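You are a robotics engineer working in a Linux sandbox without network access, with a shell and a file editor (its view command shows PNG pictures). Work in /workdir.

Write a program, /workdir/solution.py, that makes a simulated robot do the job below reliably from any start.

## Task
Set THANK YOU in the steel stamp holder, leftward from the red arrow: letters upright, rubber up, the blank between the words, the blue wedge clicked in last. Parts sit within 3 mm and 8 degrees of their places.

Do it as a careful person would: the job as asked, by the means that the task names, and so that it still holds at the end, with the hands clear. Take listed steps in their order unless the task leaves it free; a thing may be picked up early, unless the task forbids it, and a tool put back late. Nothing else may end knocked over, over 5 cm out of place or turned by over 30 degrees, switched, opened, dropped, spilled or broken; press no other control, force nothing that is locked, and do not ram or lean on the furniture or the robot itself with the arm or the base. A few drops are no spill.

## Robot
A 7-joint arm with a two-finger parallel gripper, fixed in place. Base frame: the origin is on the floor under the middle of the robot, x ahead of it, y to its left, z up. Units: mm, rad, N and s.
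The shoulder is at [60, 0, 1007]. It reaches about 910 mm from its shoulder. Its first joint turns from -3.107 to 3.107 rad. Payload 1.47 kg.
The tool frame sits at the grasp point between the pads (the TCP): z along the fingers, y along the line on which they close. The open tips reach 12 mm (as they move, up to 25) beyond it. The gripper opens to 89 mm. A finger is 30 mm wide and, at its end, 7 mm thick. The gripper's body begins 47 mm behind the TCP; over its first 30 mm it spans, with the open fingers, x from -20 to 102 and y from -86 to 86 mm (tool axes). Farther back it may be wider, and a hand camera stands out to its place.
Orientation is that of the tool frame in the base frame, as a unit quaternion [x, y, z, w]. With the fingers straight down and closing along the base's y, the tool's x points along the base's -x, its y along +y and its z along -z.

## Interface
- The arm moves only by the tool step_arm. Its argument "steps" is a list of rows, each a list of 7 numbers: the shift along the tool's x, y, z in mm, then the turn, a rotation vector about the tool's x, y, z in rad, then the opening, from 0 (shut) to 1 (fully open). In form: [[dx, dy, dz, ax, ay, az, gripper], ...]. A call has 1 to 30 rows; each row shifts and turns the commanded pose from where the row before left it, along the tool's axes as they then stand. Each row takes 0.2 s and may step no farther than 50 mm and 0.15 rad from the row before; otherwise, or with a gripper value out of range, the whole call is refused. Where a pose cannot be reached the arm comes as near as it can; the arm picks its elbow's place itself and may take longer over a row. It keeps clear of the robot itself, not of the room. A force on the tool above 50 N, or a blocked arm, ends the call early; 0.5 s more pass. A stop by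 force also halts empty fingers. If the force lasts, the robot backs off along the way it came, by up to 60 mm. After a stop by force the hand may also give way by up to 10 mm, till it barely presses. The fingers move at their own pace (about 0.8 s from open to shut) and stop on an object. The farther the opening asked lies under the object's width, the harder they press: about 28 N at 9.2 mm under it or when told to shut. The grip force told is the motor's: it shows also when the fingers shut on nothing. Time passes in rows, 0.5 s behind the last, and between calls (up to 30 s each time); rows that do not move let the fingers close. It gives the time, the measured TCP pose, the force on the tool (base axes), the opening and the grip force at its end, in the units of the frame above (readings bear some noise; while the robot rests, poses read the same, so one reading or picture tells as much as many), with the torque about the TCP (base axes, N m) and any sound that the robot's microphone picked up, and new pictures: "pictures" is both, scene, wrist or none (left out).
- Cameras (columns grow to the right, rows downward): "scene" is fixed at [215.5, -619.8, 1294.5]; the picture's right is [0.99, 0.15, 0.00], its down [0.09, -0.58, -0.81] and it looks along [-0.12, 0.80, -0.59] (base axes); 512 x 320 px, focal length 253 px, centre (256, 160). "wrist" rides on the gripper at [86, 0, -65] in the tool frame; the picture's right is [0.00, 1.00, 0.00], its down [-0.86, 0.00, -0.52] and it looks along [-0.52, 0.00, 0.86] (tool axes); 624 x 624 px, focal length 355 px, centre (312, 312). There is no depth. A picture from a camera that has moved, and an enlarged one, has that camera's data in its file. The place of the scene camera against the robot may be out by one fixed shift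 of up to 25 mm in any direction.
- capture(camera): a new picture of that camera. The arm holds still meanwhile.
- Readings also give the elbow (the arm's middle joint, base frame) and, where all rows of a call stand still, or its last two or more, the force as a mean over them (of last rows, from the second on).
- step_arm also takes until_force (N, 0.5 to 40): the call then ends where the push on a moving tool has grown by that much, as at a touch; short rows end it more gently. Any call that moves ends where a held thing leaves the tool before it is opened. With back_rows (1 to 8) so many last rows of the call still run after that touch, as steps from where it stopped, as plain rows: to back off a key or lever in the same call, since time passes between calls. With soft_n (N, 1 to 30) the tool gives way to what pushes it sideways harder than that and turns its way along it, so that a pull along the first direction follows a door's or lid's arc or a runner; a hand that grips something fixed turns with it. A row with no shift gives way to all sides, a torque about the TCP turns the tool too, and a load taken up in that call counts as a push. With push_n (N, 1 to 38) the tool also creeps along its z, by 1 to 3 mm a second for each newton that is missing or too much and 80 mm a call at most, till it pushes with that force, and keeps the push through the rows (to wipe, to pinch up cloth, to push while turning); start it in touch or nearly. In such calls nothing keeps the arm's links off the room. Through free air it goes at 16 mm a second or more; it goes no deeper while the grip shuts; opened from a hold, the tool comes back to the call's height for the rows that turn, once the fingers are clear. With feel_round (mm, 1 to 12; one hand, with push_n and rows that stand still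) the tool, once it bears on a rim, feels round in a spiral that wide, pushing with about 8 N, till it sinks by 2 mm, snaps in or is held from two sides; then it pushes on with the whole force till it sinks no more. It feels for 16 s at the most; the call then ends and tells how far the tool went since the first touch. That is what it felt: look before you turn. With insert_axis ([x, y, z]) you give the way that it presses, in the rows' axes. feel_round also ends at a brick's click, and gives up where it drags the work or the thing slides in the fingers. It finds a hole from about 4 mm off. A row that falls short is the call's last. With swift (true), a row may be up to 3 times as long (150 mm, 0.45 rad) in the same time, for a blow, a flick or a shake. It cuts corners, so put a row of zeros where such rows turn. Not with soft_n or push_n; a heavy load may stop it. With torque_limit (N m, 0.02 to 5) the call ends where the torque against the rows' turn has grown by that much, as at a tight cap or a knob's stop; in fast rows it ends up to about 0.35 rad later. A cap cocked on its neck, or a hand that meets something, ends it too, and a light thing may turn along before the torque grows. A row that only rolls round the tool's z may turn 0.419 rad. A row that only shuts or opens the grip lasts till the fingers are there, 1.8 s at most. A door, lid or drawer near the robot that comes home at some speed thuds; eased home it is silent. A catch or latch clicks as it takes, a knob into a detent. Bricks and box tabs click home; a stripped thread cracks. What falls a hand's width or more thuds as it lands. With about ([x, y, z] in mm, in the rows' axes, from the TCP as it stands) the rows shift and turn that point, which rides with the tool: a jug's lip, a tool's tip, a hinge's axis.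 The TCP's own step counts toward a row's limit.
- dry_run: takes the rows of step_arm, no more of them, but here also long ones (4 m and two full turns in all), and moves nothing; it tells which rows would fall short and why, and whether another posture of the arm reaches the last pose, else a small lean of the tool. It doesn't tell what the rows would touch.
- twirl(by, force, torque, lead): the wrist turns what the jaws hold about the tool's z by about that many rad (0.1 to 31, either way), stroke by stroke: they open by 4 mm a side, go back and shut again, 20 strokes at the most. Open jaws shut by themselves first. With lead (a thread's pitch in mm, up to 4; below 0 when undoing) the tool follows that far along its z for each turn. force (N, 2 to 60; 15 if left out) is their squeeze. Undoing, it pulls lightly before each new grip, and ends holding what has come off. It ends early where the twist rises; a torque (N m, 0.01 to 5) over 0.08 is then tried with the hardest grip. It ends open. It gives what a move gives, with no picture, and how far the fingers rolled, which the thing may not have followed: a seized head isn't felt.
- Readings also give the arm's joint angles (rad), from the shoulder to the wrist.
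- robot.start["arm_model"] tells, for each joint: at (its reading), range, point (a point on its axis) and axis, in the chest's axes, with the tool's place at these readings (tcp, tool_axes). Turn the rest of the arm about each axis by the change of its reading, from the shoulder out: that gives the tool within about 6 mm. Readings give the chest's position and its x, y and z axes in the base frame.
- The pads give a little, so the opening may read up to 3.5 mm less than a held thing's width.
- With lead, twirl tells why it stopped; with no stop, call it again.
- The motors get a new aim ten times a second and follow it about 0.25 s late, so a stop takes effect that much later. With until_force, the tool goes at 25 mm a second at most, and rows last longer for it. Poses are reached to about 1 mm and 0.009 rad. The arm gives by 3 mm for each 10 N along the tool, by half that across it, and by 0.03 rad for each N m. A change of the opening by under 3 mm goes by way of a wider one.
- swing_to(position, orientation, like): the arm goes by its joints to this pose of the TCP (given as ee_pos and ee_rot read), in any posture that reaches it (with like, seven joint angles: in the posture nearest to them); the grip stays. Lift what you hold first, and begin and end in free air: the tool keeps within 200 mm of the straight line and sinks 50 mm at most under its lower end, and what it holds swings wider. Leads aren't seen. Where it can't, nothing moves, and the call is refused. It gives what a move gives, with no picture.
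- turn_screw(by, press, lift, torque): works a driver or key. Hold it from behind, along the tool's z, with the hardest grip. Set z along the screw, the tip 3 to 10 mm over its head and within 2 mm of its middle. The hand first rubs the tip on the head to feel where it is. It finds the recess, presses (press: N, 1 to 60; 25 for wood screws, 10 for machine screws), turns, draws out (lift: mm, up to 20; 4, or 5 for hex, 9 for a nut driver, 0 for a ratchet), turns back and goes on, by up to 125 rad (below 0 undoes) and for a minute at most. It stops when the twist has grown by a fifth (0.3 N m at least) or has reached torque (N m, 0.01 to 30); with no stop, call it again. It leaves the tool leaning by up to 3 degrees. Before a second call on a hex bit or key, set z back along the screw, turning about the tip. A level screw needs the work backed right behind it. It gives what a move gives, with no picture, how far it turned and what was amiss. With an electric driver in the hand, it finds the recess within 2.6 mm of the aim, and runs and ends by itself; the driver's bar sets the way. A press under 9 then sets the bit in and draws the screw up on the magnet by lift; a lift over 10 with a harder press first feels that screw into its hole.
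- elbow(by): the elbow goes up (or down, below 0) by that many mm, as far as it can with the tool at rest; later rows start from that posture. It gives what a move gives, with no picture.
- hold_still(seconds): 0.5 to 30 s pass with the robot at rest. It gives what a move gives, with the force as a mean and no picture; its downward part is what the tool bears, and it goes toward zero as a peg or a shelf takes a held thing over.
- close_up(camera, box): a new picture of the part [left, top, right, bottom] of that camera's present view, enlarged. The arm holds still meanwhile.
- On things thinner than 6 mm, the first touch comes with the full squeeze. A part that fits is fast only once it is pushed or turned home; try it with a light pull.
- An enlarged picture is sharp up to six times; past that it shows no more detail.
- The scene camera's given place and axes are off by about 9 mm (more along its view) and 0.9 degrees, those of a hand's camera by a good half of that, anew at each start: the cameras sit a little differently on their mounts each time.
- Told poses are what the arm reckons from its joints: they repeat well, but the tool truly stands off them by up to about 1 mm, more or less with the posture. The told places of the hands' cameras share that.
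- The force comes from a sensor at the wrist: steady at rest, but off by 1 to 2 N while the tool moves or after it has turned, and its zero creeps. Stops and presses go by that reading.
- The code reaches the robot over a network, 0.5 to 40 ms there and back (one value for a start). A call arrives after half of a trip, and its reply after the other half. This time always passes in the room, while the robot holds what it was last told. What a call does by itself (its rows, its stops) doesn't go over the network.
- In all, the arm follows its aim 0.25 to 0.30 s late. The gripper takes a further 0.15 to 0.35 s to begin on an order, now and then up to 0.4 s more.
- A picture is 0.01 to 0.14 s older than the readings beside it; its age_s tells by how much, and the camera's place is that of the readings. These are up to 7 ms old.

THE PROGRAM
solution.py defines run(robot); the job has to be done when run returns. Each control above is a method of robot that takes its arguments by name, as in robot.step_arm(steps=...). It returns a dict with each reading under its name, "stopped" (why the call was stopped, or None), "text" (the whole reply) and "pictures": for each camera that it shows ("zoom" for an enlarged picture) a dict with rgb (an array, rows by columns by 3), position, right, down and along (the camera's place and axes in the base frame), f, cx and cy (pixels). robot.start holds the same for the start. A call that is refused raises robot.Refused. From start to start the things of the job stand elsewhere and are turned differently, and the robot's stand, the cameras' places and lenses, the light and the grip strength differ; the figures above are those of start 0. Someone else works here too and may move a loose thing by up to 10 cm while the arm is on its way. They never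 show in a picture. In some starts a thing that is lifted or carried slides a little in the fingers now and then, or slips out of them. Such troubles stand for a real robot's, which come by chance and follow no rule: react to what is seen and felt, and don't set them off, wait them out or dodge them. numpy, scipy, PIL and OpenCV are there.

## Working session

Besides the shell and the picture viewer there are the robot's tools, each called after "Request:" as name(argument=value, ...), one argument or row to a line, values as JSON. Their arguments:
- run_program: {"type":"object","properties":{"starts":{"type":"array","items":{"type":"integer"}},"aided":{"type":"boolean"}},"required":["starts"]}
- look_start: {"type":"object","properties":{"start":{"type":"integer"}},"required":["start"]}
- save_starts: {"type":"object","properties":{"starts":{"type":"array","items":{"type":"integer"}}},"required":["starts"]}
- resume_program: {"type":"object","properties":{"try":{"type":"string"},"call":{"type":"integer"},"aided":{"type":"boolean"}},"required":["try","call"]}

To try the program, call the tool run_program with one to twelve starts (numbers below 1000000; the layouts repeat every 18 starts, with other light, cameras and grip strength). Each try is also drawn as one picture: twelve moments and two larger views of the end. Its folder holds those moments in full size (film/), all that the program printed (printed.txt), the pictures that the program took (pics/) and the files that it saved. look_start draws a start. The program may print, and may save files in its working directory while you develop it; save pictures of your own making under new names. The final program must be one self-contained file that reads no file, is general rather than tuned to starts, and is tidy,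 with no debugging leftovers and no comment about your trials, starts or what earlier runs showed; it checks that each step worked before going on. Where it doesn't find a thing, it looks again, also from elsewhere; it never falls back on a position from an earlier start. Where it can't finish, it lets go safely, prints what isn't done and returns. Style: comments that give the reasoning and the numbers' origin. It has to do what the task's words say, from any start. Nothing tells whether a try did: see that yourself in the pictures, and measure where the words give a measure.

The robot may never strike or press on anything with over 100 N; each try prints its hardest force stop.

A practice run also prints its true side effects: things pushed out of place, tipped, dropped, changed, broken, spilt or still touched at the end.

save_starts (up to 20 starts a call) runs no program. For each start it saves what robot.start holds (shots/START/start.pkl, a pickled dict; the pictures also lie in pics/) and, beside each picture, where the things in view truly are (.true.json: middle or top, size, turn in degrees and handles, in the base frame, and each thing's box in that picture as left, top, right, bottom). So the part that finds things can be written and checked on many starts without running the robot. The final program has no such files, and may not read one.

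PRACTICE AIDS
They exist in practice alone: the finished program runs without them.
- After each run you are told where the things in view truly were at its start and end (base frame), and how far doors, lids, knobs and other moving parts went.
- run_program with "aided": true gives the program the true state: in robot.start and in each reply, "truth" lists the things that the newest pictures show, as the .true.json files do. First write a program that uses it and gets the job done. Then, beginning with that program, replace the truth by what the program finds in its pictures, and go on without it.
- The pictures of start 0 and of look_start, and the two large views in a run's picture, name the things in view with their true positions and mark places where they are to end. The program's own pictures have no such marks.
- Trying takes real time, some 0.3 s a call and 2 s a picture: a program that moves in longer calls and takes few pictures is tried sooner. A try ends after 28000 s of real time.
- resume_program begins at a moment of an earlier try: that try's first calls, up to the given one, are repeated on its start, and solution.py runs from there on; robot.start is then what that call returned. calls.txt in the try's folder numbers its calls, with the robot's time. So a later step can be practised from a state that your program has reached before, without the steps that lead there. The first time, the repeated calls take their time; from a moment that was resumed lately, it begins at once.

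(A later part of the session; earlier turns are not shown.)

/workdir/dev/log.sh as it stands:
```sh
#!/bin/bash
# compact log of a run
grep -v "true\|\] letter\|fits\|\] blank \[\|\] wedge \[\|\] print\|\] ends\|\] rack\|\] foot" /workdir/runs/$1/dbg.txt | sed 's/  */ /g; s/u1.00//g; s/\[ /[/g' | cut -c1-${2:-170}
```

```bash
cd /workdir && cat src/70_job.py
```

```text
def above(tool, height):
    """The pose raised by this much, and drawn in toward the robot if it would leave its reach."""
    inward = -level(bearing(tool.p - SHOULDER))
    poses = [tool.shifted(height * UP + by * inward) for by in (0, 20, 40)]
    return next((pose for pose in poses if in_reach(pose)), poses[0])


# ---------------------------------------------------------------------------------- the job
CARRY = 62.0            # a carried part's foot clears the tallest thing about, a wedge on the holder
RACK_SHARE = 1.5        # a part weighs 0.1 N; one that brings the rack along, 3 N or more
LOOK_RADIUS = 58.0      # what one pair of close-ups covers: all that an upright hand could touch


class Job:
    def __init__(self, robot):
        self.arm = Arm(robot)
        self.table = None
        self.held = None            # the part in the hand, with its pose in the tool frame
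        self.just_seen = None       # the middle of the latest close-ups, while nothing was touched
        self.surveys = 0
        self.failures = 0           # setbacks since a move was last brought to its end

    # ------------------------------------------------------------------------------ looking
    def look_out(self, places, z):
        """Wide pictures straight down from those places (distance, azimuth) that the arm gets to."""
        for out, azimuth in places:
            with suppress(Setback):
                # This pitch keeps the fingers out of the picture's far half.
                self.arm.fly(aimed(np.r_[(SHOULDER + out * level(azimuth))[:2], z], azimuth, 0.62))
                yield self.arm.picture()

    def find_holder(self):
        """Search all round for the label, at the height at which the hand began, and calibrate on it."""
        ahead, z = bearing(self.arm.tool.p - SHOULDER), self.arm.tool.p[2]
        for view in self.look_out(grid([470, 580, 420], ahead + np.array([0, 0.5, -0.5, 1, -1, 1.5, -1.5])), z + 120):
            rough = find_label(view, z - np.arange(170, 470, 10.0))
            holder = rough and self.calibrate_on(rough)
            if holder:
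                return holder
        raise GiveUp("the holder was not found")

    def calibrate_on(self, holder):
        """Look at the label from many sides; None if the pictures disagree, as when it was moved."""
        azimuth = bearing(holder.p - SHOULDER)
        across = azimuth + wrap(2 * (bearing(holder.R[:, 1]) - azimuth)) / 2
        sightings = []
        for aside, pitch, slant in ((0, 0.45, 0.05), (0, 0, 0.4), (1.57, 0, 0.38), (1.57, 0.6, -0.25),
                                    (-1.2, 0.65, -0.3), (-1.57, 0, 0.38), (-1.57, -0.3, 0.65)):
            eye = holder([0, LABEL_Y, RIM]) + 270 * (np.cos(slant) * UP + np.sin(slant) * level(across + aside))
            tool = aimed(eye, across + aside, pitch)
            if not in_reach(tool):
                continue
            with suppress(Setback):
                self.arm.fly(tool)
                view = self.arm.close_up(holder(grid([-115, 115], [LABEL_Y - 25, LABEL_Y + 25], [RIM])))
                seen = find_label(view, holder.p[2] + np.arange(-30, 31, 6.0))
                marks = label_marks(view, seen) if seen else []
                if len(marks) > 4:
                    sightings.append((view, marks))
        if len(sightings) < 4:
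            return None
        mount, holder, error = calibrate(sightings, holder)
        DEBUG("CAL", len(sightings), mount.p, turn_vector(mount.R) * 1000, holder(HOLDER_MIDDLE), error)
        if error > 0.8:
            return None
        # Most of what lies beside the holder is bare table, which gives the camera's colour cast.
        beside = holder(grid(np.arange(-100, 101, 5), [-70, -50, 35, 50], [0]))
        colours = np.vstack([view.sample(view.rgb, beside) for view, _ in sightings])
        colours = colours[colours.min(1) > 30]
        self.arm.mount, self.arm.white = mount, np.median(colours / colours[:, 1:2], 0)
        return holder

    def sight_holder(self, view):
        """Update the holder's pose from the picture, wherever it is in it; tells whether it was seen."""
        pose = refit_holder(view, self.table.holder)
        if not pose:
            rough = find_label(view, [self.table.z])
            if rough:
                middle = view.point(view.pixels(rough([0, LABEL_Y, RIM])), self.table.z + RIM)
                rough = rough.shifted(middle - rough([0, LABEL_Y, RIM]))
                pose = refit_holder(view, rough) or rough
        if pose:
            self.table.follow_holder(pose)
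        return bool(pose)

    def survey(self):
        """Map the table afresh, each time from other places, and look closely at what is new on it."""
        table, out, aside = self.table, (480, 560, 440)[self.surveys % 3], (0, 0.2)[self.surveys % 2]
        self.surveys += 1
        azimuth = bearing(table.holder.p - SHOULDER) + aside
        views = list(self.look_out(grid([out], azimuth + np.linspace(0.9, -1.1, 5)), table.z + 440))
        if len(views) < 3:
            raise Setback("the table cannot be overlooked")
        for view in sorted(views, key=lambda view: norm(view.eye.p - table.holder.p)):
            if self.sight_holder(view):
                break
        spots = table.chart(views)
        if self.surveys > 1:        # parts in the slot merge on the map
            spots = [table.place(name).pose.p * [1, 1, 0] + table.z * UP for name in ("A", "O")] + spots
        DEBUG("MAP", table, views, spots)
        for _ in range(20):
            # Once all is found, only what might be in the hand's way is still worth a look.
            wanted = [part for part in table.parts if part.name in ROW + ["block"] and not table.is_set(part.name)]
            lost = sum(not table.part(name) for name in ROW) - sum(part.name == "block" for part in wanted)
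            spots = [p for p in spots if lost > 0 or any(part.gap(p) < 130 for part in wanted)]
            if not spots:
                break
            group = np.array([p for p in spots if norm(p - spots[0]) < 80])
            centre = (group.min(0) + group.max(0) + spots[0]) / 3
            with suppress(Setback):
                self.inspect(centre)
            spots = [p for p in spots[1:] if norm(p - centre) > LOOK_RADIUS - 8]

    def inspect(self, point):
        """Look afresh at all that stands around the point."""
        def blanks():
            return [part.pose for part in self.table.parts if part.name == "blank"]

        self.look_around(point, LOOK_RADIUS, bearing(point - SHOULDER) + np.pi / 2)
        # There is but one blank; a letter on its head passes for another until a printed side is seen.
        for pose in sorted(blanks(), key=lambda pose: norm(pose.p - point)):
            if len(blanks()) > 1:
                self.look_around(pose.p, 15, bearing(pose.R[:, 1]))
        self.just_seen = point

    def look_around(self, point, radius, apart):
        """Replace what is known within the radius by what two close-ups show, 170 mm apart on this bearing."""
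        arm, table = self.arm, self.table
        centre = np.r_[point[:2], table.z]
        azimuth, out = bearing(centre - SHOULDER), norm((centre - SHOULDER)[:2])
        # Away from the holder and the rack the hand stays above bottles and the like.
        height = np.interp(min(fixture.gap(centre) for fixture in table.fixtures), [130, 230], [290, 430])
        middle = np.r_[(SHOULDER + np.clip(out - 50, 350, 720) * level(azimuth))[:2], table.z + height]
        eyes = [middle + side * 85 * level(apart) for side in (1, -1)]
        ring = centre + np.array([(radius + 18) * level(angle) + z * UP
                                  for angle, z in grid(np.arange(12) * np.pi / 6, [0, 38])])
        views = []
        for eye in sorted(eyes, key=lambda eye: norm(eye - arm.tool.p)):
            arm.fly(above(aimed(eye, azimuth, np.interp(out, [330, 500, 850], [0.1, 0.33, 0.6])), 0))
            views.append(arm.close_up(ring))
        # Parts in the slot are measured against the label in the same pictures.
        holders = [pose for pose in (refit_holder(view, table.holder) for view in views) if pose]
        if holders:
            table.follow_holder(Pose(np.mean([pose.p for pose in holders], 0), holders[0].R))
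        found = find_parts(views, centre, radius, table)
        DEBUG("PAIR", views, centre, found, table)
        single = {part.name for part in found} & set(STAMPS)
        table.parts = found + [old for old in table.parts if norm((old.pose.p - centre)[:2]) > radius - 8
                               and old.name not in single and all(new.gap(old.pose.p) > 2 for new in found)]
        if holders: DEBUG("ROW", len(holders), [(p.name, table.place(p.name).pose.inverse(p.pose.p)[:2].round(1)) for p in table.parts if p.name in ROW and table.fixtures[0].gap(p.pose.p) < 0])

    def carried(self):
        """The held part, with its pose in the room."""
        return replace(self.held, pose=self.arm.tool @ self.held.pose)

    def look_in_hand(self):
        arm, part = self.arm, self.carried()
        view = arm.close_up(part.corners(9))
        pose = refit_held(view, part)
        DEBUG("HAND", view, replace(part, pose=pose or part.pose), pose and [(pose.p - part.pose.p) @ arm.tool.R, np.degrees(turn_vector(pose.R @ part.pose.R.T) @ arm.tool.R)[1]], arm.opening)
        if not pose:
            raise Setback(f"{part.name} is not seen in the hand")
        self.held = replace(part, pose=arm.tool.inverse @ pose)

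    # ------------------------------------------------------------------------------ handling
    def take(self, move):
        arm, part = self.arm, move.part
        self.just_seen = None
        arm.fly(above(move.tool, 130))
        arm.grip = move.opening / FULL_OPENING
        arm.move(move.tool.shifted(55 * UP))

        # A last look, as the part may have been moved meanwhile.
        view = arm.close_up(part.corners(12))
        nearer = [other for other in self.table.parts
                  if norm(other.pose.p - view.eye.p) < norm(part.pose.p - view.eye.p)]
        judge = BoxJudge(view, part.name, part.pose.p, unhidden(view, nearer, part.pose.p),
                         self.table.cover(part.pose.p), "shaded wood")
        pose, _ = settle(judge, part.pose, [1.5, 1.5, 0], [0, 0, 0.05])
        DEBUG("GLANCE", view, replace(part, pose=pose), (pose.p - part.pose.p) @ arm.tool.R, np.degrees(turn_vector(pose.R @ part.pose.R.T)), judge.fill(pose), arm.opening)
        if judge.fill(pose, unseen=1) < 0.55 or norm(pose.p - part.pose.p) > 5:
            raise Setback(f"{part.name} is not where it was")

        # This look is from half as far as the pair from above, and from the very posture of the grasp.
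        tool = move.tool.shifted(0.75 * (pose.p - part.pose.p))
        if arm.feel(tool, 5, stride=4) and norm(arm.tool.p - tool.p) > 2:
            raise Setback(f"the hand met something on its way down to {part.name}")
        in_rack = self.table.rack and self.table.rack.gap(part.pose.p) < 0
        tare = arm.weigh() if in_rack else 0.0
        self.shut_on(part, move.width)
        grip = arm.tool.inverse @ part.pose.shifted(tool.p - move.tool.p)
        self.held = replace(part, pose=Pose(grip.p * [1, 0, 1], move.tool.R.T @ part.pose.R))
        if in_rack and not self.lift_off_rack(tare):
            self.pry(part)
            raise Setback(f"{part.name} was jammed in the rack")
        if not in_rack and arm.feel(tool.shifted(15 * UP), 7, stride=3):
            self.release()
            raise Setback(f"{part.name} did not come up freely")
        self.table.parts.remove(part)
        arm.move(tool.shifted(CARRY * UP), stride=20)
        self.leave_edge()

    def leave_edge(self):
        """Bring the held part well over the table, as far as the arm reaches: on the floor it would be lost."""
        arm, way = self.arm, self.table.way_inward(self.carried().pose.p)
        for share in (1, 0.7, 0.4):
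            goal = arm.aim.shifted(share * way)
            if share * norm(way) > 20 and in_reach(goal) and arm.can_pass([goal]):
                arm.move(goal, stride=30)
                return

    def shut_on(self, part, width):
        """Shut the fingers; they must stop at this width, within the 3.5 mm that the pads give."""
        arm, before = self.arm, self.arm.opening
        arm.set_opening(0)
        if abs(arm.opening - width) > 3.5:
            arm.set_opening(before)
            raise Setback(f"the fingers did not shut on {part.name} as they should")

    def lift_off_rack(self, tare):
        """Tells whether the held part comes up alone; if the rack comes too, it is set back and let go.

        It is weighed at several heights, as the pads may slide a good way before they bear the rack.
        """
        arm, start = self.arm, self.arm.aim
        for height in (10, 20, 30, 40):
            if arm.feel(start.shifted(height * UP), 14, stride=3) or arm.weigh() > tare + RACK_SHARE:
                arm.feel(start, 7)
                self.release()
                return False
            DEBUG("WEIGH", height, -arm.reply["wrist_force"][2] - tare, arm.tool.p - start.p, arm.opening)
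        return True

    def pry(self, part):
        """Draw out a letter that is jammed crosswise in its pocket, as a claw hammer draws a nail.

        The rack stands loose, so the fingertips' corners hold it down while the hand tips over them.
        Under all the pull that the pads can give, the letter yields by only 0.4 mm a minute.
        """
        arm = self.arm
        start, corner = prying_grasp(part, self.table)
        self.withdraw()
        arm.fly(above(start, 130))
        arm.set_opening(part.size[0] + 10)
        for _ in range(6):
            arm.move(start.shifted(40 * UP), stride=20)
            if arm.feel(start.shifted(UP), 5, stride=3) and norm(arm.tool.p - start.p) > 5:
                raise Setback(f"the hand met something on its way down to {part.name}")
            tare, torques = arm.weigh(), []
            self.shut_on(part, part.size[0])
            self.held = replace(part, pose=start.inverse @ part.pose)
            for step in [0.04] + [0.003] * 90:      # the first step brings the corners down on the rack
                torques.append(arm.tip_over(corner, -step * np.sign(corner[0])))
                if len(torques) % 5 == 0: DEBUG("PRY", len(torques), np.array(torques[-5:]), np.degrees(lean_of(arm.tool)), arm.reply["stopped"], arm.opening, arm.reply["grip_force"])
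                # A jammed letter resists with about 0.3 N m; single readings stray by 0.1.
                if lean_of(arm.tool) > PRY_STROKE or len(torques) > 8 and np.mean(torques[-4:]) < 0.07:
                    break
            if self.lift_off_rack(tare):
                self.table.parts.remove(part)
                return

    def carry(self, goal):
        """Move the held part there, level; a leaning hand turns by way of the upright."""
        arm = self.arm
        route = [goal]
        if max(lean_of(arm.aim), lean_of(goal)) > 0.3:
            middle = (arm.aim.p + goal.p) / 2 + 15 * UP
            heading = bearing(middle - SHOULDER) + (twist_of(arm.aim) + twist_of(goal)) / 2
            route.insert(0, above(Pose(middle, hand_axes(heading)), 0))
        if arm.can_pass(route):
            for pose in route:
                arm.move(pose, stride=30)
        else:
            DEBUG("PRINT", "FLY", arm.reply["joint angles"][4:6])
            self.rise(70)
            arm.fly(above(goal, 70))
            arm.move(goal)
        if arm.opening < 8:
            raise Setback(f"{self.held.name} has slipped out of the hand")

    def release(self):
        self.held = None
        self.arm.set_opening(self.arm.opening + 10)

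    def withdraw(self):
        """Rise straight out from among the parts, then on to where the arm may swing, and open."""
        arm = self.arm
        low = self.table.z + 110 - arm.tool.p[2]
        if low > 0:
            arm.approach(arm.aim.shifted(low * UP), stride=12)
        arm.grip = 1.0
        self.rise(max(self.table.z + 180 - arm.tool.p[2], 0))

    def rise(self, height):
        """Go up by this much or as far as the arm gets; a leaning hand rights itself if that is needed."""
        arm = self.arm
        goal = above(arm.aim, height)
        if lean_of(goal) > 0.3 and not arm.can_pass([goal]):
            goal = above(Pose(goal.p, hand_axes(heading_of(goal.R))), 0)
        arm.approach(goal)

    def set_down(self, wished=None):
        """Stand the held part on bare table: as wished if the grip allows, else as upright as it does."""
        arm, table = self.arm, self.table

        def end():
            patches = table.free_patches(table.obstacles())
            if not patches:
                raise GiveUp(f"there is no room to set {self.held.name} down")
            goals = [pose for patch in patches for pose in resting_poses(self.held, patch)]
            goals.sort(key=lambda pose: norm(turn_vector(pose.R @ self.held.pose.R.T @ arm.tool.R.T)) / 4
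                       + norm(pose.p - arm.tool.p) / 1000 - uprightness(self.held, pose))
            for goal in filter(None, [wished, *goals]):
                tool = goal @ self.held.pose.inverse
                if (in_reach(tool) and lean_of(tool) < 1.2 and abs(tool.R[2, 1]) < 0.1
                        and clearance(tool[None], arm.opening, arm.opening + 10, table.obstacles(), table.z) > -1):
                    return tool
            return arm.tool.shifted(patches[0] - min(self.carried().corners(), key=UP.dot))

        self.carry(end().shifted(CARRY * UP))
        with suppress(Setback):     # it has to go down in any case
            self.look_in_hand()
        tool = end()
        if norm((tool.p - arm.tool.p)[:2]) > 10 or norm(turn_vector(tool.R.T @ arm.tool.R)) > 0.2:
            self.carry(tool.shifted(CARRY * UP))
        if not arm.feel(tool.shifted(6 * UP), 4, stride=4):
            arm.feel(tool.shifted(-20 * UP), 2.5, stride=0.6)
        part = self.carried()
        DEBUG("DOWN", arm.tool.p - tool.p)
        self.release()
        table.parts.append(part)
        self.withdraw()
        self.inspect(part.pose.p)

    def line_up(self, move):
        """Look at the label and the held part from one pose, so that the camera's errors cancel.

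        Returns the tool's pose that has the part at its place.
        """
        arm, table, name = self.arm, self.table, move.part.name
        way_round = table.place(name).pose.inverse @ move.goal

        def home():
            return table.place(name).pose @ way_round @ self.held.pose.inverse

        for _ in range(2):
            # From 165 mm the picture has 125 mm of label beside the part; these stretches hold enough marks.
            x = np.clip(table.holder.inverse(table.place(name).pose.p)[0], -35, 30)
            tool = home()
            ray = tool.R @ EYE_AXES @ [0, -0.34, 0.94]
            self.carry(Pose(table.holder([x, LABEL_Y - 6, RIM]) - 165 * ray - tool.R @ EYE, tool.R))
            pose = refit_holder(arm.close_up(table.holder(grid([x - 70, x + 70], [-34, -12], [RIM]))), table.holder)
            if pose:
                DEBUG("LABEL", table.holder.inverse(pose.p), np.degrees(bearing(pose.R[:, 0])))
                table.follow_holder(pose)
                self.look_in_hand()
                return home()
            azimuth = bearing(table.holder.p - SHOULDER)
            self.carry(aimed(table.holder.p + 300 * UP + 30 * level(azimuth), azimuth, 0.2))
            if not self.sight_holder(arm.picture()):
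                break
        raise Setback("the holder is not where it was")

    def insert(self, move):
        arm, table, name = self.arm, self.table, move.part.name
        home = self.line_up(move)
        room = clearance(home[None], move.width, move.width + 10, row_obstacles(name, table), table.z)
        DEBUG("ROOM", room)
        if room <= 0 or lean_of(home) > 0.5:
            raise Setback(f"{name} sits too badly in the hand to go into the slot")

        def at(along, across, up):
            return home.shifted(table.holder.R @ [along, across, up])

        # The part comes down 4 mm short of its neighbour; the wedge then goes to just off the end wall.
        depth, along = RIM - SLOT_FLOOR, -4.0
        arm.move(at(along, 0, 46), stride=20)
        if arm.feel(at(along, 0, depth + 7), 4, stride=3):
            raise Setback(f"{name} met something above the slot")
        if name == "wedge":
            along = 0.7
        # At 8 N a letter's edges lead it in from 1 mm off; the wedge has only the slot's 0.8 of play.
        for across in (0, -0.5, 0.5, -1, 1, -0.25, 0.25, -0.75, 0.75, -1.5, 1.5, 0, -2.2, 2.2):
            arm.move(at(along, across, depth + 4), stride=2)
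            arm.feel(at(along, across, -7), 8, stride=0.8)
            DEBUG("ENTER", across, (arm.tool.p - home.p) @ table.holder.R, int(np.sign(arm.tool.R[:, 1] @ table.holder.R[:, 1])))
            if arm.latched or arm.tool.p[2] - home.p[2] < depth - 5:
                break
        else:
            raise Setback(f"{name} did not find the slot")
        if name != "wedge":
            self.push_to_row(home, 2.5 if name == "U" else 1.2)
        table.parts.append(self.carried())
        self.release()
        if name == "wedge":
            self.press_wedge()
        self.withdraw()
        self.inspect(table.place(ROW[np.clip(ROW.index(name) - 1, 1, 7)]).pose.p)

    def push_to_row(self, home, beyond):
        """Lift the part off the slot's floor and push it to the row, by little more than it should need.

        The holder stands loose and slides at about 4 N.
        """
        arm, ahead = self.arm, self.table.holder.R[:, 0]
        arm.move(arm.aim.shifted(1.5 * UP))
        for force in (3, 4.5):      # the sensor's drift or the slot's wall may end the first push early
            arm.feel(arm.aim.shifted(((home.p - arm.aim.p) @ ahead + beyond) * ahead), force, stride=0.5)
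            DEBUG("SLIDE", (arm.tool.p - home.p) @ self.table.holder.R, arm.reply["stopped"] is not None)
            if (home.p - arm.tool.p) @ ahead < 0.8:
                break

    def press_wedge(self):
        """Press on the wedge with the shut fingertips, as letting go of it can spring its catch.

        The press is light at first.  The hand stands 9 mm outward, which keeps it off the U.
        """
        arm = self.arm
        top = self.table.place("wedge").pose([-9, 0, SIZES["wedge"][2] / 2])
        ready = Pose(top + (TIP + 11) * UP, hand_axes(heading_of(arm.aim.R)))
        arm.move(arm.aim.shifted((ready.p[2] + 3 - arm.aim.p[2]) * UP), stride=12)
        arm.set_opening(0)
        arm.move(ready)
        for force in (10, 18, 28):
            arm.feel(ready.shifted(-24 * UP), force, stride=0.85)
            DEBUG("PRESS", force, arm.tool.p - ready.p, arm.reply["wrist_force"])
            arm.move(ready, stride=3)
            if arm.latched:
                return
        raise Setback("the wedge did not click")

    def free_hand(self):
        """After a setback: set down what is still held, and get clear."""
        arm = self.arm
        if self.held and arm.opening > 8:
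            foot = self.carried().corners()[:, 2].min()
            arm.move(arm.aim.shifted(max(self.table.z + CARRY - foot, 0) * UP), stride=10)
            self.set_down()
        else:
            self.held = None
            self.withdraw()

    def let_go(self):
        """On giving up: what cannot be set down properly is lowered until it rests on something."""
        failures = (GiveUp, Setback, self.arm.robot.Refused)
        with suppress(*failures):
            self.free_hand()
        with suppress(*failures):
            if self.held:
                self.arm.feel(self.arm.aim.shifted((self.table.z - self.arm.aim.p[2]) * UP), 3)
                self.release()
                self.withdraw()

    # ------------------------------------------------------------------------------ the whole
    def undone(self):
        return [name for name in ROW
                if not (self.table and self.table.is_set(name)) or name == "wedge" and not self.arm.latched]

    def step(self):
        """One move that brings the first part that is not yet set nearer to its place."""
        table, name = self.table, self.undone()[0]
        part = table.part(name) or table.part("block")
        if not part:
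            raise Setback(f"{name} is not found")
        if self.just_seen is None or norm((part.pose.p - self.just_seen)[:2]) > 12:
            self.inspect(part.pose.p)
            return
        # A move that has failed twice gives way to the next best.
        moves = list(itertools.islice(next_transfers(part, table), 1 + self.failures // 2))
        if not moves:
            raise Setback(f"there is no way to get hold of {name}")
        move = moves[self.failures // 2 % len(moves)]
        DEBUG("MOVE", move.part.name, move.final, move.width, move.opening, np.degrees(np.arcsin(move.tool.R[2, 0])), (move.tool.inverse @ move.part.pose).p, move.goal.p)
        self.take(move)
        if move.final:
            self.insert(move)
        else:
            self.set_down(move.goal)
        self.failures = 0
        if self.undone() in ([], ["wedge"]):
            self.inspect(table.place("A").pose.p)       # the row's first half has been out of sight for a while

    def work(self):
        self.table = Table(self.find_holder())
        upset = True
        # Each of the ten parts needs a look and a move, or three of each if it is down; this allows twice that.
        for _ in range(120):
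            try:
                if upset:
                    self.free_hand()
                    self.survey()
                    upset = False
                if not self.undone():
                    return
                self.step()
            except (Setback, self.arm.robot.Refused) as setback:
                print(f"Looking again: {setback}.")
                upset = True
                self.failures += 1
                if self.failures > 7:
                    break
        raise GiveUp("too many steps failed")


def run(robot):
    job = Job(robot)
    try:
        job.work()
        print("THANK YOU is set and the wedge has clicked in.")
    except (GiveUp, Setback, robot.Refused) as reason:
        if job.table:
            job.let_go()
        print(f"Not finished: {reason}.  Not set: {', '.join(job.undone())}.")
```

```bash
cd /workdir && cat src/40_parts.py src/45_table.py
```

```text
# ---------------------------------------------------------------------------------- the parts
@dataclass(frozen=True, eq=False)
class Thing:
    """A box on the table.  A wooden part that does not show its letter is named "block"."""
    name: str
    pose: Pose

    @property
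    def size(self):
        return SIZES.get(self.name, LETTER_SIZE)

    def corners(self, grown=0.0):
        return self.pose(CORNERS * (self.size / 2 + grown))

    def gap(self, points):
        """How far the points lie outside the box, seen from above; below 0 inside it."""
        flat = np.array(points, float)
        flat[..., 2] = self.pose.p[2]
        beyond = abs(self.pose.inverse(flat)) - self.size / 2
        return np.delete(beyond, abs(self.pose.R[2]).argmax(), -1).max(-1)

    def twins(self):
        """Its poses that look the same."""
        signs = [(1, 1, 1)]
        if self.name in ("H", "N", "O", "block", "blank", "wedge"):
            signs += [(-1, -1, 1)]
        if self.name == "blank":
            signs += [(1, -1, -1), (-1, 1, -1)]
        return [Pose(self.pose.p, self.pose.R * sign) for sign in signs]


FACE_POINTS = grid(np.linspace(-7.5, 7.5, 16), np.linspace(-9.5, 9.5, 20), [16.5])
RESTS = [np.eye(3), turn([0, np.pi / 2, 0]), turn([np.pi / 2, 0, 0])]      # standing, and lying two ways


@lru_cache(None)
def rubber_patterns():
    """Each stamp's brightness at FACE_POINTS: dark strokes, 2.8 wide, mirrored in 10.4 by 14.4."""
    return np.array([np.tanh(stroke_distance(FACE_POINTS[:, :2], letter, (5.2, -7.2), (-10.4, 14.4)) - 1.4)
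                     for letter in STAMPS])


def face_judge(view, letter=None):
    """A function that rates poses by how well the rubber face matches this letter, or each one."""
    image = np.log(blur(view.rgb[..., 0], 2.0) + 12)
    patterns = rubber_patterns()[STAMPS.index(letter)] if letter else rubber_patterns()
    return lambda poses: correlation(view.sample(image, poses(FACE_POINTS)), patterns)


NORMALS = np.vstack([np.eye(3), -np.eye(3)])
SIDE_POINTS = np.array([n + np.roll(grid([0], *[np.linspace(-0.8, 0.8, 5)] * 2), i, 1)
                        for i, n in enumerate(NORMALS)])
EDGE_SIDES = np.array([(i, j) for i, j in itertools.combinations(range(6), 2) if j != i + 3])
EDGE_POINTS = np.array([a + b + np.outer(np.linspace(-0.85, 0.85, 8), np.cross(a, b))
                        for a, b in NORMALS[EDGE_SIDES]])


def unhidden(view, others, near=None):
    """1 where neither the hand nor a top of these parts shows, nor a side in front of `near`."""
    seen = view.open.copy()
    for other, normal in itertools.product(others, NORMALS):
        side, outward = other.corners(0.3)[CORNERS @ normal > 0], other.pose.R @ normal
        hides = outward[2] > 0.7 or near is not None and outward @ (near - side[0]) < 0
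        if hides and outward @ (view.eye.p - side[0]) > 0:
            seen[view.outline(side)] = 0
    return seen


class BoxJudge:
    """Rates poses of a part by the colour that it covers and by the edges along its outline."""

    def __init__(self, view, name, near, seen, cover=-np.inf, wood="wood"):
        """A letter counts as its wood and its rubber face.  What lies below `cover` is out of sight."""
        self.view, self.seen, self.cover, self.scale = view, seen, cover, view.scale(near)
        self.half = SIZES["wedge" if name == "wedge" else "blank"] / 2
        self.middle = self.half - SIZES.get(name, LETTER_SIZE) / 2
        self.taper = TAPER * (name == "wedge")
        self.face = face_judge(view, name) if name in list(STAMPS) else lambda poses: 0
        own = view.colours["blue" if name == "wedge" else wood]
        self.coloured = own if name == "wedge" else own + view.colours["rubber"]
        self.vote = blur((own + self.coloured - 1) * seen, 1.2 * self.scale)
        shade = np.log(blur(view.rgb[..., 1], 0.35 * self.scale) + 6)
        self.look = np.dstack([shade, 3 * blur(view.tint, 0.35 * self.scale)])

    def shaped(self, points):
        """Points of the plain box, drawn in where the wedge's foot tapers."""
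        return self.middle + points * (1 - np.multiply.outer(ramp(points[..., 2], -10, -18), [self.taper, 0, 0]))

    def rays(self, poses, points):
        """From these points of the box to the camera, in the box's axes."""
        return poses.inverse(self.view.eye.p[None]) - self.middle - points * self.half

    def facing(self, poses):
        """For each side, the cosine of the angle at which the camera sees it."""
        rays = self.rays(poses, NORMALS)
        return np.maximum((rays * NORMALS).sum(-1) / norm(rays), 0)

    def area(self, poses, image):
        """The image summed over what the box covers, in square mm."""
        points = poses(self.shaped(SIDE_POINTS * self.half).reshape(-1, 3))
        sides = self.facing(poses) * np.tile(4 * self.half.prod() / self.half, 2)
        weights = np.repeat(sides / 25, 25, 1) * (points[..., 2] > self.cover)
        return (weights * self.view.sample(image, points)).sum(1)

    def edges(self, poses):
        """The share of the edges in view along which the picture has a step."""
        normals = NORMALS[EDGE_SIDES]
        # A rounded edge is seen where the ray grazes it.
        slopes = abs((self.rays(poses, normals.sum(1))[:, :, None] * normals).sum(-1, keepdims=True))
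        outward = (slopes * normals[:, ::-1]).sum(2, keepdims=True)
        points = self.shaped(EDGE_POINTS * (self.half - ROUNDING)) + ROUNDING * outward / norm(outward)[..., None]
        points = poses(points.reshape(len(points), -1, 3)).reshape(points.shape)
        pixels = self.view.pixels(points)
        along = pixels[:, :, -1] - pixels[:, :, 0]
        across = (along[..., ::-1] * [1, -1] * (0.5 * self.scale / (norm(along) + 1e-6))[..., None])[:, :, None]
        seen = lookup(self.seen, pixels) * (points[..., 2] > self.cover)
        steps = (lookup(self.look, pixels + across) - lookup(self.look, pixels - across)) * seen[..., None]
        step = norm(steps.sum(2)) / (seen.sum(2) + 0.5)
        weights = norm(along) * seen.mean(2) * (self.facing(poses)[:, EDGE_SIDES].max(-1) > 0)
        return (weights * step / (step + 0.12)).sum(1) / (weights.sum(1) + 1e-6)

    def lines(self, poses):
        return self.edges(poses) + 0.5 * self.face(poses)

    def colour(self, poses):
        return self.area(poses, self.vote) / 600

    def __call__(self, poses):
        return self.colour(poses) + self.lines(poses)

    def fill(self, pose, unseen=0.0):
        """The share of its area that has its colours; out of sight it tends to `unseen`."""
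        good, whole = (self.area(pose[None], image)[0] for image in (self.coloured * self.seen, self.seen))
        return (good + 20 * unseen) / (whole + 20)

    def agrees(self, pose):
        """A real box fills nearly all its area and shows about half its edges or more; a flat scrap does not."""
        return (self.area(pose[None], self.seen)[0] > 150 and self.fill(pose, unseen=1) > 0.8
                and self.edges(pose[None])[0] > 0.4)


def settle(judge, pose, shifts, turns, axes=np.eye(3)):
    """The best pose near this one, and its rating; it may shift along and turn about the axes."""
    spread = np.r_[shifts, turns]
    free = np.diag(spread)[spread > 0]

    def poses(guesses):
        x = guesses @ free
        return Pose(pose.p + x[..., :3] @ axes.T, turn(x[..., 3:] @ axes.T) @ pose.R)

    # The slight pull toward the start only decides where the picture does not.
    best, rating = climb(lambda guesses: judge(poses(guesses)) - 0.001 * norm(guesses) ** 2,
                         np.zeros(len(free)), np.ones(len(free)), rounds=3 * len(free), crowd=28 * len(free))
    return poses(best), rating


def settle_pair(judges, pose, reach):
    """Settle in each of two pictures.  They agree to about 1 mm; at a wrong level by 3 or more."""
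    (a, first), (b, second) = (settle(judge, pose, [reach, reach, 0], [0, 0, reach / 10]) for judge in judges)
    twist = turn_vector(b.R @ a.R.T)
    discord = norm(a.p - b.p) ** 2 + norm(10 * twist) ** 2
    return Pose((a.p + b.p) / 2, turn(twist / 2) @ a.R), (first + second) / 2 - 0.006 * discord


def flat_guesses(centre, axes, offsets, yaws):
    x = grid(offsets, offsets, [0], yaws)
    return Pose(centre + x[:, :3], spin(x[:, 3]) @ axes)


def read_letter(views, spot, supports, others):
    """A new letter that stands within 9 mm of the spot on one of these levels, or None."""
    found = []
    for floor, _ in supports:
        guesses = flat_guesses(np.r_[spot[:2], floor + LETTER_SIZE[2] / 2], np.eye(3),
                               np.linspace(-9, 9, 15), np.radians(np.arange(0, 360, 10)))
        for other in others:
            guesses = guesses[other.gap(guesses.p) > 1]
        ratings = np.mean([face_judge(view)(guesses) for view in views], 0)
        found += [(ratings[:, i].max(), letter, guesses[ratings[:, i].argmax()]) for i, letter in enumerate(STAMPS)]
    fits = [(*settle_pair([face_judge(view, letter) for view in views], guess, 1.2), letter)
            for _, letter, guess in sorted(found, key=lambda f: -f[0])[:3]]
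    pose, rating, letter = max(fits, key=lambda fit: fit[1])
    DEBUG("letter", spot, [(f[2], round(f[1], 3)) for f in fits])
    return Thing(letter, pose) if rating > 0.8 else None       # the right strokes correlate by about 0.9


def intrusion(poses, size, others, floor):
    """How deep a box in each pose would reach into another part or under the floor."""
    depths = [floor - poses.p[:, 2] + abs(poses.R[:, 2]) @ size / 2]
    for other in others:
        a, b = other.pose.inverse @ poses, poses.inverse @ other.pose
        depths.append(np.hstack([(other.size + abs(a.R) @ size) / 2 - abs(a.p),
                                 (size + abs(b.R) @ other.size) / 2 - abs(b.p)]).min(1))
    return np.max(depths, 0)


def fit_box(views, spot, name, others, table):
    """The wooden ("blank") or blue ("wedge") box within 9 mm of the spot, or None."""
    size, supports, fits = SIZES[name], table.supports(spot), []
    seen = [unhidden(view, others, spot) for view in views]

    def solid(*judges):
        return lambda poses: (np.mean([judge(poses) for judge in judges], 0)
                              - 0.1 * np.maximum(intrusion(poses, size, others, min(supports)[0]) - 0.7, 0))

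    for floor, cover in supports:
        judges = [BoxJudge(view, name, spot, mask, cover) for view, mask in zip(views, seen)]
        rough = solid(*(judge.colour for judge in judges))
        for rest in RESTS:
            guesses = flat_guesses(np.r_[spot[:2], floor + abs(rest[2]) @ size / 2], rest,
                                   np.arange(-9, 9.1, 2.25), np.radians(np.arange(0, 180, 10)))
            guess = guesses[rough(guesses).argmax()]
            # A standing box is nearly square from above, so the quarter turn is tried as well.
            for quarter in (0, np.pi / 2) if rest is RESTS[0] else (0,):
                fit = settle_pair([solid(judge) for judge in judges], Pose(guess.p, spin(quarter) @ guess.R), 1.6)
                fits.append((*fit, judges))
    fits.sort(key=lambda fit: -fit[1])
    pose, rating, judges = fits[0]

    # A fallen box may lean on something beside it; that is believed only if it fits clearly better.
    leaning, lean_rating = max((settle(solid(*judges), fit[0], [2.5, 2.5, 4], [0.2] * 3) for fit in fits[:3]),
                               key=lambda fit: fit[1])
    DEBUG(name, spot, [round(f[1], 2) for f in fits], round(lean_rating, 2), leaning.R[2], leaning.p - pose.p, [np.r_[j.fill(q), j.edges(q[None])] for q in (pose, leaning) for j in judges])
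    if (lean_rating > rating + 0.12 and (abs(leaning.R[2]).max() < 0.99 or leaning.p[2] > pose.p[2] + 5)
            and any(thing.gap(leaning.p) < 25 for thing in others + table.fixtures)):
        pose = leaning
    return Thing(name, pose) if all(judge.agrees(pose) for judge in judges) else None


def sort_out_wood(views, box, others):
    """Tell the standing blank from a block that is down; the block's z is turned to its rubber."""
    pose = box.pose
    if abs(pose.R[2, 2]) < 0.8:
        def rubber_at(end):
            strip = pose(grid(np.linspace(-8, 8, 9), np.linspace(-10, 10, 11), [end * 16.5, end * 17.5]))
            strip = strip[strip[:, 2] > strip[:, 2].max() - 5]
            return sum(view.sample(view.tint[..., 0] - 0.45 * view.tint[..., 1], strip)
                       @ view.sample(unhidden(view, others, pose.p), strip) for view in views)

        DEBUG("ends", rubber_at(1), rubber_at(-1))
        return Thing("block", pose if rubber_at(1) > rubber_at(-1) else Pose(pose.p, pose.R * [1, -1, -1]))
    upward = Pose(pose.p, pose.R * ([1, 1, 1] if pose.R[2, 2] > 0 else [1, -1, -1]))
    if max(view.sample(view.colours["wood"], upward(FACE_POINTS)).mean() for view in views) < 0.6:
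        return Thing("block", upward)
    # On its head a letter block differs from the blank by the black print on its sides.
    for view, side in itertools.product(views, (1, -1)):
        points = upward(grid(np.linspace(-7, 7, 29), [11 * side], np.linspace(-6, 7, 14)))
        ray = view.eye.p - points[0]
        seen = view.sample(unhidden(view, others, pose.p), points).min() > 0.9
        if seen and side * upward.R[:, 1] @ ray > 0.15 * norm(ray):
            shade = view.sample(blur(view.rgb[..., 0], 1.0), points).reshape(29, 14)
            darkness = np.percentile(shade / np.minimum(shade[:2].mean(0), shade[-2:].mean(0)), 10)
            DEBUG("print", darkness)
            if darkness < 0.7:
                return Thing("block", Pose(upward.p, upward.R * [1, -1, -1]))
    return Thing("blank", upward)


def sort_out_wedge(views, box, others, table):
    """Turn the wedge's z away from its tapered foot: on its head it would not click in."""
    judges = [BoxJudge(view, "wedge", box.pose.p, unhidden(view, others, box.pose.p), table.cover(box.pose.p))
              for view in views]
    fits = [settle_pair(judges, Pose(box.pose.p, box.pose.R * sign), 1.0) for sign in ([1, 1, 1], [1, -1, -1])]
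    # The right way wins by 0.02 or more, but on the wide side by 0.005: there what was known counts too.
    known = table.part("wedge")
    hint = known.pose.R[:, 2] * (box.gap(known.pose.p) < 0) if known else np.zeros(3)
    DEBUG("foot", [(f[0].R[:, 2], round(f[1], 3)) for f in fits])
    return Thing("wedge", max(fits, key=lambda fit: fit[1] + 0.005 * hint @ fit[0].R[:, 2])[0])


def refit_held(view, part):
    """The held part's pose, as it may have slid or tipped along the pads; None if it is not seen."""
    judge = BoxJudge(view, part.name, part.pose.p, np.ones_like(view.open), wood="shaded wood")
    axes = view.tool.R

    def likely(poses):
        # One picture tells depth and pitch only to 2 mm and 3 degrees, so the known pose is favoured.
        change = norm(((poses.p - part.pose.p) @ axes)[:, ::2]) ** 2 + 450 * ((poses.R - part.pose.R) ** 2).sum((1, 2))
        return judge.lines(poses) - 0.03 * np.log1p(change)

    # Colour finds it from afar, but reads too small in the fingers' shade; lines have the last word.
    starts = [settle(judge, part.pose, [reach, 0.4, reach], [0, reach / 20, 0], axes)[0] for reach in (1, 3, 6)]
    fits = [settle(likely, start, [1, 0.3, 1], [0, 0.03, 0], axes) for start in [part.pose, *starts]]
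    pose, _ = max(fits, key=lambda fit: fit[1] + judge.fill(fit[0]))
    DEBUG("fits", [(round(f[1], 2), round(judge.fill(f[0]), 2)) for f in fits])
    return pose if judge.fill(pose) > 0.6 else None


def peaks(values, points, least):
    """The points of a sheet where the values, taken over about a part's width, peak; best first."""
    step = norm(points[0, 1] - points[0, 0])
    soft = blur(values.astype(np.float32), 4.5 / step)
    tops = (soft >= cv2.dilate(soft, disc(7 / step))) & (soft > least)
    return points[tops][np.argsort(-soft[tops])]


def disc(radius):
    return cv2.getStructuringElement(cv2.MORPH_ELLIPSE, (2 * round(radius) + 1,) * 2)


def find_parts(views, centre, radius, table):
    """All parts within the radius of the centre, from a pair of close-ups."""
    span = np.arange(-radius - 15, radius + 15.1)
    ground = sheet(centre[0] + span, centre[1] + span, centre[2])
    tried = []
    parts = [part for part in table.parts if norm((part.pose.p - centre)[:2]) > radius]

    def spots(colour, heights, least, reach):
        """Places, not yet explained, where both pictures show the colour at one of these heights."""
        images = [view.colours[colour] * unhidden(view, parts) for view in views]
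        solid = [np.min([view.sample(image, ground + z * UP) for view, image in zip(views, images)], 0)
                 for z in heights]
        near = [p for p in peaks(np.max(solid, 0), ground, least) if norm(p - centre) < reach]
        for p in near[:8]:
            if all(part.gap(p) > 2 for part in parts) and all(norm(p - q) > 3 for c, q in tried if c == colour):
                tried.append((colour, p))
                yield p

    # Letters side by side make one spot, so the search is repeated with those found masked out.
    known = -1
    while known < len(parts):
        known = len(parts)
        for spot in spots("rubber", (34, 41, 48), 0.45, radius + 9):
            parts += filter(None, [read_letter(views, spot, table.supports(spot), parts)])
    for spot in spots("blue", (12, 25, 38), 0.55, radius):
        box = fit_box(views, spot, "wedge", parts, table)
        if box:
            parts.append(sort_out_wedge(views, box, parts, table))
    for spot in spots("wood", (12, 25, 38), 0.6, radius):
        box = fit_box(views, spot, "blank", parts, table)
        if box:
            parts.append(sort_out_wood(views, box, parts))
    return [part for part in parts if norm((part.pose.p - centre)[:2]) < radius]


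# ---------------------------------------------------------------------------------- the table
class Table:
    """What is known of the table: a map made from wide pictures, and the things found on it."""
    STEP = 2.0

    def __init__(self, holder):
        self.holder, self.z = holder, holder.p[2]
        self.rack, self.room, self.inland, self.parts = None, None, None, []
        span = np.arange(-720, 721, self.STEP)
        self.ground = sheet(holder.p[0] + span, holder.p[1] + span, self.z)

    def chart(self, views):
        """Map the rack and the bare room, forget parts that are gone, and list spots worth a look."""
        def agreed(images, height):
            """The least that the images show at this height, where they look down by 40 degrees or more."""
            points, layers = self.ground + height * UP, []
            for view, image in zip(views, images):
                values = view.sample(np.dstack([image, view.open]).astype(np.float32), points)
                steep = norm(points - view.eye.p) < 1.55 * (view.eye.p[2] - self.z)
                layers.append(np.where(steep & (values[..., 1] > 0.99), values[..., 0], np.nan))
            return np.nan_to_num(np.fmin.reduce(layers))

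        self.rack = self.find_rack(agreed([view.colours["rack"] for view in views], SIZES["rack"][2]))
        bare = agreed([view.colours["plain"] * view.smooth for view in views], 0) > 0.5
        self.measure_room(bare)
        images = [self.small_things(view) for view in views]
        solid = np.max([agreed(images, height) for height in (12, 26, 40)], 0)
        strength = blur(solid.astype(np.float32), 4.5 / self.STEP)
        self.parts = [part for part in self.parts if self.read(strength, part.pose.p) > 0.35]
        spots = [p for p in peaks(solid, self.ground, 0.35)
                 if 220 < norm((p - SHOULDER)[:2]) < 900 and all(part.gap(p) > 4 for part in self.parts)]
        # The likeliest spots lie near the holder or the rack, with these or bare table around them.
        away = np.min([fixture.gap(self.ground) for fixture in self.fixtures], 0).astype(np.float32)
        tidy = blur((bare | (away < 5)).astype(np.float32), 35 / self.STEP)
        promise = np.minimum(strength, 0.7) + np.minimum(tidy, 0.6) - np.maximum(away, 120) / 400
        return sorted(spots, key=lambda p: -self.read(promise, p))

    def measure_room(self, bare):
        """Map how far it is to the nearest thing, and to the table's edge up to where no part tumbles that far."""
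        self.room = self.STEP * cv2.distanceTransform(bare.astype(np.uint8), cv2.DIST_L2, 5)
        # The table is convex, so it spans all the wide stretches of bare room.
        top = (self.room > 35).astype(np.uint8)
        if top.any():
            cv2.fillConvexPoly(top, cv2.convexHull(cv2.findNonZero(top)), 1)
        self.inland = np.minimum(35 + self.STEP * cv2.distanceTransform(top, cv2.DIST_L2, 5), 170)

    def read(self, layer, points):
        return lookup(layer, (points - self.ground[0, 0])[..., :2] / self.STEP)

    def small_things(self, view):
        """Where the picture has a part's colour; the floor and cardboard have it too, but are wider."""
        off_rack = ~view.outline(self.rack.corners(3)) if self.rack else True
        coloured = (view.colours["plain"] * view.open < 0.5) & off_rack
        scale = view.f / (view.eye.p[2] - self.z)
        wide = cv2.dilate(cv2.erode(cv2.medianBlur(coloured.astype(np.uint8), 7), disc(35 * scale)), disc(39 * scale))
        # From afar a letter's wood and rubber blend into the rack's colour.
        colour = sum(view.colours[name] for name in ("wood", "rubber", "blue")) + view.colours["rack"] * off_rack
        return colour * (1 - wide * view.open)

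    def find_rack(self, brown):
        half = SIZES["rack"] / 2
        vote = blur(brown.astype(np.float32), 1.5)
        inside = grid(np.linspace(-0.9, 0.9, 12), np.linspace(-0.9, 0.9, 9), [0]) * half
        border = np.vstack([grid(np.linspace(-1, 1, 30), [-1, 1], [0]), grid([-1, 1], np.linspace(-1, 1, 20), [0])])

        def share(x, points):
            return self.read(vote, flat_pose(np.insert(x, 2, self.z, -1))(points)).mean(-1)

        def score(x):
            return 2 * share(x, inside) + share(x, border * (half - 3)) - share(x, border * (half + 3))

        middle = self.ground.reshape(-1, 3)[blur(vote, 50 / self.STEP).argmax()]
        guesses = grid(*(m + np.arange(-32, 33, 8) for m in middle[:2]), np.radians(np.arange(0, 180, 4)))
        x, rating = climb(score, guesses[score(guesses).argmax()], [5, 5, 0.04])
        DEBUG("rack", x, rating)
        return Thing("rack", flat_pose(np.insert(x, 2, self.z + half[2]))) if rating > 1.3 else None

    @property
    def fixtures(self):
        holder = Thing("holder", Pose(self.holder(HOLDER_MIDDLE), self.holder.R))
        return [holder, self.rack] if self.rack else [holder]

    def follow_holder(self, pose):
        """Note the holder's new pose; what stands in it has gone along."""
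        change, box = pose @ self.holder.inverse, self.fixtures[0]
        self.parts = [replace(part, pose=change @ part.pose) if box.gap(part.pose.p) < 0 else part
                      for part in self.parts]
        self.holder = pose

    def obstacles(self, part=None):
        return self.fixtures + [other for other in self.parts if other is not part]

    def supports(self, point):
        """The levels (of a part's foot, of what hides the foot) that are possible at this place."""
        levels, gaps = [], [fixture.gap(point) for fixture in self.fixtures]
        for fixture, gap, floor in zip(self.fixtures, gaps, (SLOT_FLOOR, POCKET_FLOOR)):
            if gap < 0:
                levels += [(floor, fixture.size[2]), (fixture.size[2], 0)]
        if min(gaps) > -5:
            levels.append((0, -5))
        return [(self.z + floor, self.z + cover) for floor, cover in levels]

    def cover(self, point):
        """The level below which a part at this place may be out of sight."""
        return max(cover for _, cover in self.supports(point))

    def way_inward(self, point):
        """The least shift that gets the point well away from the table's edges."""
        shifts = (self.ground[self.inland == self.inland.max()] - point) * [1, 1, 0]
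        return shifts[norm(shifts).argmin()]

    def free_patches(self, things):
        """Up to three bare places for a part, clear of these things and the edge, where the arm turns freely."""
        points, room = self.ground[::10, ::10].reshape(-1, 3), self.room[::10, ::10].ravel()
        room = np.min([room, *(thing.gap(points) for thing in things)], 0)
        out = norm((points - SHOULDER)[:, :2])
        merit = (np.minimum(room, 100) + 0.4 * self.inland[::10, ::10].ravel()
                 - 0.3 * abs(out - 500) - 0.1 * norm(points - self.holder.p))
        merit[(room < 35) | (out < 330) | (out > 670)] = -np.inf
        patches = []
        while len(patches) < 3 and merit.max() > -np.inf:
            patches.append(points[merit.argmax()])
            merit[norm(points - patches[-1]) < 70] = -np.inf
        return patches

    def place(self, name):
        """A part at its place: the row is packed against the arrow's end, the wedge against the other."""
        size = SIZES.get(name, LETTER_SIZE)
        x = size[0] / 2 - SLOT_END if name == "wedge" else SLOT_END - size[0] * (ROW.index(name) + 0.5)
        return Thing(name, Pose(self.holder([x, 0, SLOT_FLOOR + size[2] / 2]), self.holder.R))

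    def part(self, name):
        """The part of that name; of several, the nearest to its place."""
        place = self.place(name).pose.p if name in ROW else self.holder.p
        return min((part for part in self.parts if part.name == name),
                   key=lambda part: norm(part.pose.p - place), default=None)

    def offset(self, name):
        """Where the part was last seen, from its place and in the holder's axes."""
        return self.place(name).pose.inverse(self.part(name).pose.p)

    def is_set(self, name):
        """Whether it is within the task's 3 mm and 8 degrees; the U must also leave the wedge room."""
        if name not in ROW or not self.part(name):
            return False
        if name == "U" and not self.is_set("wedge") and END_PLAY + self.offset(name)[0] < 1:
            return False
        return norm(self.offset(name)) < 3 and any(
            norm(turn_vector(self.holder.R.T @ pose.R)) < np.radians(8) for pose in self.part(name).twins())
```

```bash
cd /workdir && bash dev/log.sh 054_start60 220 | tail -40; echo; bash dev/log.sh 054_start61 220 | tail -30
```

```text
[480] PAIR [810.71 292.35 759.21] 
[484] PAIR [587.34 403.31 759.21] blank[587.1 403.1 775.2]y135 
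[488] PAIR [581.62 85.02 759.21] blank[581.7 85.1 775.2]y48 
[492] PAIR [410.71 168.35 759.21] 
[496] PAIR [581.72 85.14 759.21] blank[581.7 85. 775.2]y48 
[500] PAIR [587.07 403.06 759.21] blank[587.1 403.2 775.2]y135 
[504] PAIR [726.71 -133.65 759.21] 
[508] PAIR [581.68 84.96 759.21] blank[581.6 85. 775.2]y48 
[512] PAIR [587.13 403.2 759.21] blank[587.8 403.4 775.2]y136 
[516] PAIR [793.38 413.68 759.21] 
[520] PAIR [587.81 403.41 759.21] blank[587.4 403.2 775.2]y135 
[524] PAIR [581.65 84.98 759.21] blank[581.8 85. 775.2]y48 
[528] PAIR [611.38 659.02 759.21] 
[532] PAIR [587.43 403.15 759.21] blank[587.3 402.8 775.2]y135 
[536] PAIR [581.8 85.04 759.21] blank[581.7 85. 775.2]y48 
[540] PAIR [250.04 826.35 759.21] 
[544] PAIR [587.28 402.76 759.21] blank[587.3 403.2 775.2]y136 
[548] PAIR [581.74 84.96 759.21] blank[581.7 85. 775.2]y48 
[552] PAIR [662.71 535.68 759.21] 
[556] PAIR [587.25 403.18 759.21] blank[587.3 402.8 775.2]y135 
[560] PAIR [581.73 85.04 759.21] blank[581.7 85.1 775.2]y48 
[564] PAIR [318.71 854.35 759.21] 
[568] PAIR [587.28 402.84 759.21] blank[587.4 403.1 775.2]y135 
[572] PAIR [581.75 85.13 759.21] blank[581.7 85.1 775.2]y48 
[576] PAIR [788.71 513.02 759.21] 
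[580] PAIR [587.39 403.08 759.21] blank[587.3 403. 775.2]y136 
[584] PAIR [581.72 85.14 759.21] blank[581.5 85.1 775.2]y48 
[588] PAIR [397.38 -142.32 759.21] 
[592] PAIR [581.48 85.1 759.21] blank[581.7 84.9 775.2]y48 
[596] PAIR [587.35 403.05 759.21] blank[587.3 403.1 775.2]y135 
[600] PAIR [720.71 552.35 759.21] 
[604] PAIR [587.28 403.1 759.21] blank[587.1 402.9 775.2]y136 
[608] PAIR [581.65 84.92 759.21] blank[581.9 84.8 775.2]y48 
[611] REFUSED swing_to it found no way there; nothing moved
[612] TEXT dry_run would fall short: row 1 (row 1: the arm would meet the robot's body; short by 141.0 mm and 0.0 rad; no clear posture reaches the last pose from here)
[615] REFUSED swing_to it found no way there; nothing moved
[616] TEXT dry_run would fall short: row 1 (row 1: the arm would meet the robot's body; short by 135.0 mm and 0.0 rad; no clear posture reaches the last pose from here; it does with the tool turned by [-0.122, -0.506, -
[616] PRINT Looking again: T is not found.
[617] PRINT Not finished: DEV: same setback thrice. Not set: T, H, A, N, K, blank, Y, O, U, wedge.
[617] CPU 140.84

[745] MOVE O True 22.00 34.00 0.00 [-9. 0. 25.2] [387.31 382.58 782.91]
[748] GLANCE O[534.5 -10.3 776.9]y-29 [0.13 -0.17 0. ] [0. 0. -0.69] 0.97 33.90
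[757] LABEL [0.21 0.06 0. ] -44.92
[758] HAND O[418.1 310.1 849.8]y135 [0.61 -0.53 0.71] 0.10 22.10
[758] ROOM [1.13]
[759] PRINT DROP O insert
[760] PRINT Looking again: a move fell short (dropped 6).
[772] MAP 197
[776] PAIR [450.89 318.8 759.91] N[438.2 331.7 782.9]y-45 A[450.8 318.9 782.9]y-45 H[463.5 306.2 782.9]y-45 T[476.4 293.6 782.9]y-45 K[425.5 344.4 782.9]y-45 blank[412.5 357.4 781.9]y135 
[780] PAIR [387.21 382.4 759.91] K[425.7 344.7 782.9]y-45 Y[399.9 369.9 782.9]y-45 block[373.8 398.5 774.9]y132u0.00 blank[413.3 356.9 781.9]y135 
[784] PAIR [373.77 398.55 759.91] Y[399.8 369.7 782.9]y-45 block[374.2 397.6 774.9]y132u0.00 blank[413.3 356.7 781.9]y135 
[784] MOVE block False 22.00 34.00 0.00 [-4.5 0. 28.8] [239.57 490.2 768.91]
[787] GLANCE block[372.8 396.9 774.9]y136u0.00 [0.45 -1.5 0. ] [0. 0. 3.42] 0.92 33.60
[790] PRINT Looking again: the fingers did not shut on block as they should.
[802] MAP 60
[806] PAIR [450.62 318.57 759.91] N[438.2 331.8 782.9]y135 A[450.8 319. 782.9]y-45 H[463.6 306.3 782.9]y135 T[476.4 293.6 782.9]y-45 K[425.5 344.5 782.9]y-45 blank[412.6 357.5 781.9]y135 
[810] PAIR [386.87 382.1 759.91] K[425.5 344.4 782.9]y-45 Y[399.7 369.6 782.9]y-45 block[370.3 398. 781.7]y88u0.15 blank[412.7 357.2 781.9]y135 
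[814] PAIR [370.27 397.99 759.91] Y[399.7 369.8 782.9]y-45 block[369.9 398.2 781.8]y95u0.16 
[814] MOVE block False 22.00 34.00 0.00 [0. 0. 29.11] [239.57 470.2 768.91]
[817] GLANCE block[369.8 399.3 781.8]y95u0.16 [0.94 0.71 0.1 ] [-0. -0. 0.16] 0.95 34.40
[820] PRINT Looking again: the fingers did not shut on block as they should.
[832] MAP 82
[836] PAIR [450.9 318.46 759.91] A[450.7 319. 782.9]y-45 N[438.1 331.8 782.9]y135 H[463.5 306.3 782.9]y135 T[476.3 293.7 782.9]y-45 K[425.4 344.5 782.9]y-45 blank[412.5 357.5 781.9]y135 
[840] PAIR [387.09 381.93 759.91] K[425.5 344.3 782.9]y-45 Y[399.7 369.6 782.9]y-45 block[371.7 397.4 774.9]y135u0.00 blank[412.7 357.1 781.9]y135 
[844] PAIR [371.71 397.39 759.91] Y[399.7 369.8 782.9]y-45 block[370.5 398.6 774.9]y135u0.00 
[844] MOVE block False 22.00 34.00 0.00 [-4.5 0. 28.8] [239.57 490.2 768.91]
[847] GLANCE block[368.7 401.3 774.9]y136u0.00 [-3.16 -0.62 0. ] [0. -0. 0.39] 0.94 33.90
[850] PRINT Looking again: the fingers did not shut on block as they should.
[852] PRINT Not finished: DEV: same setback thrice. Not set: O, U, wedge.
[852] CPU 162.19
```

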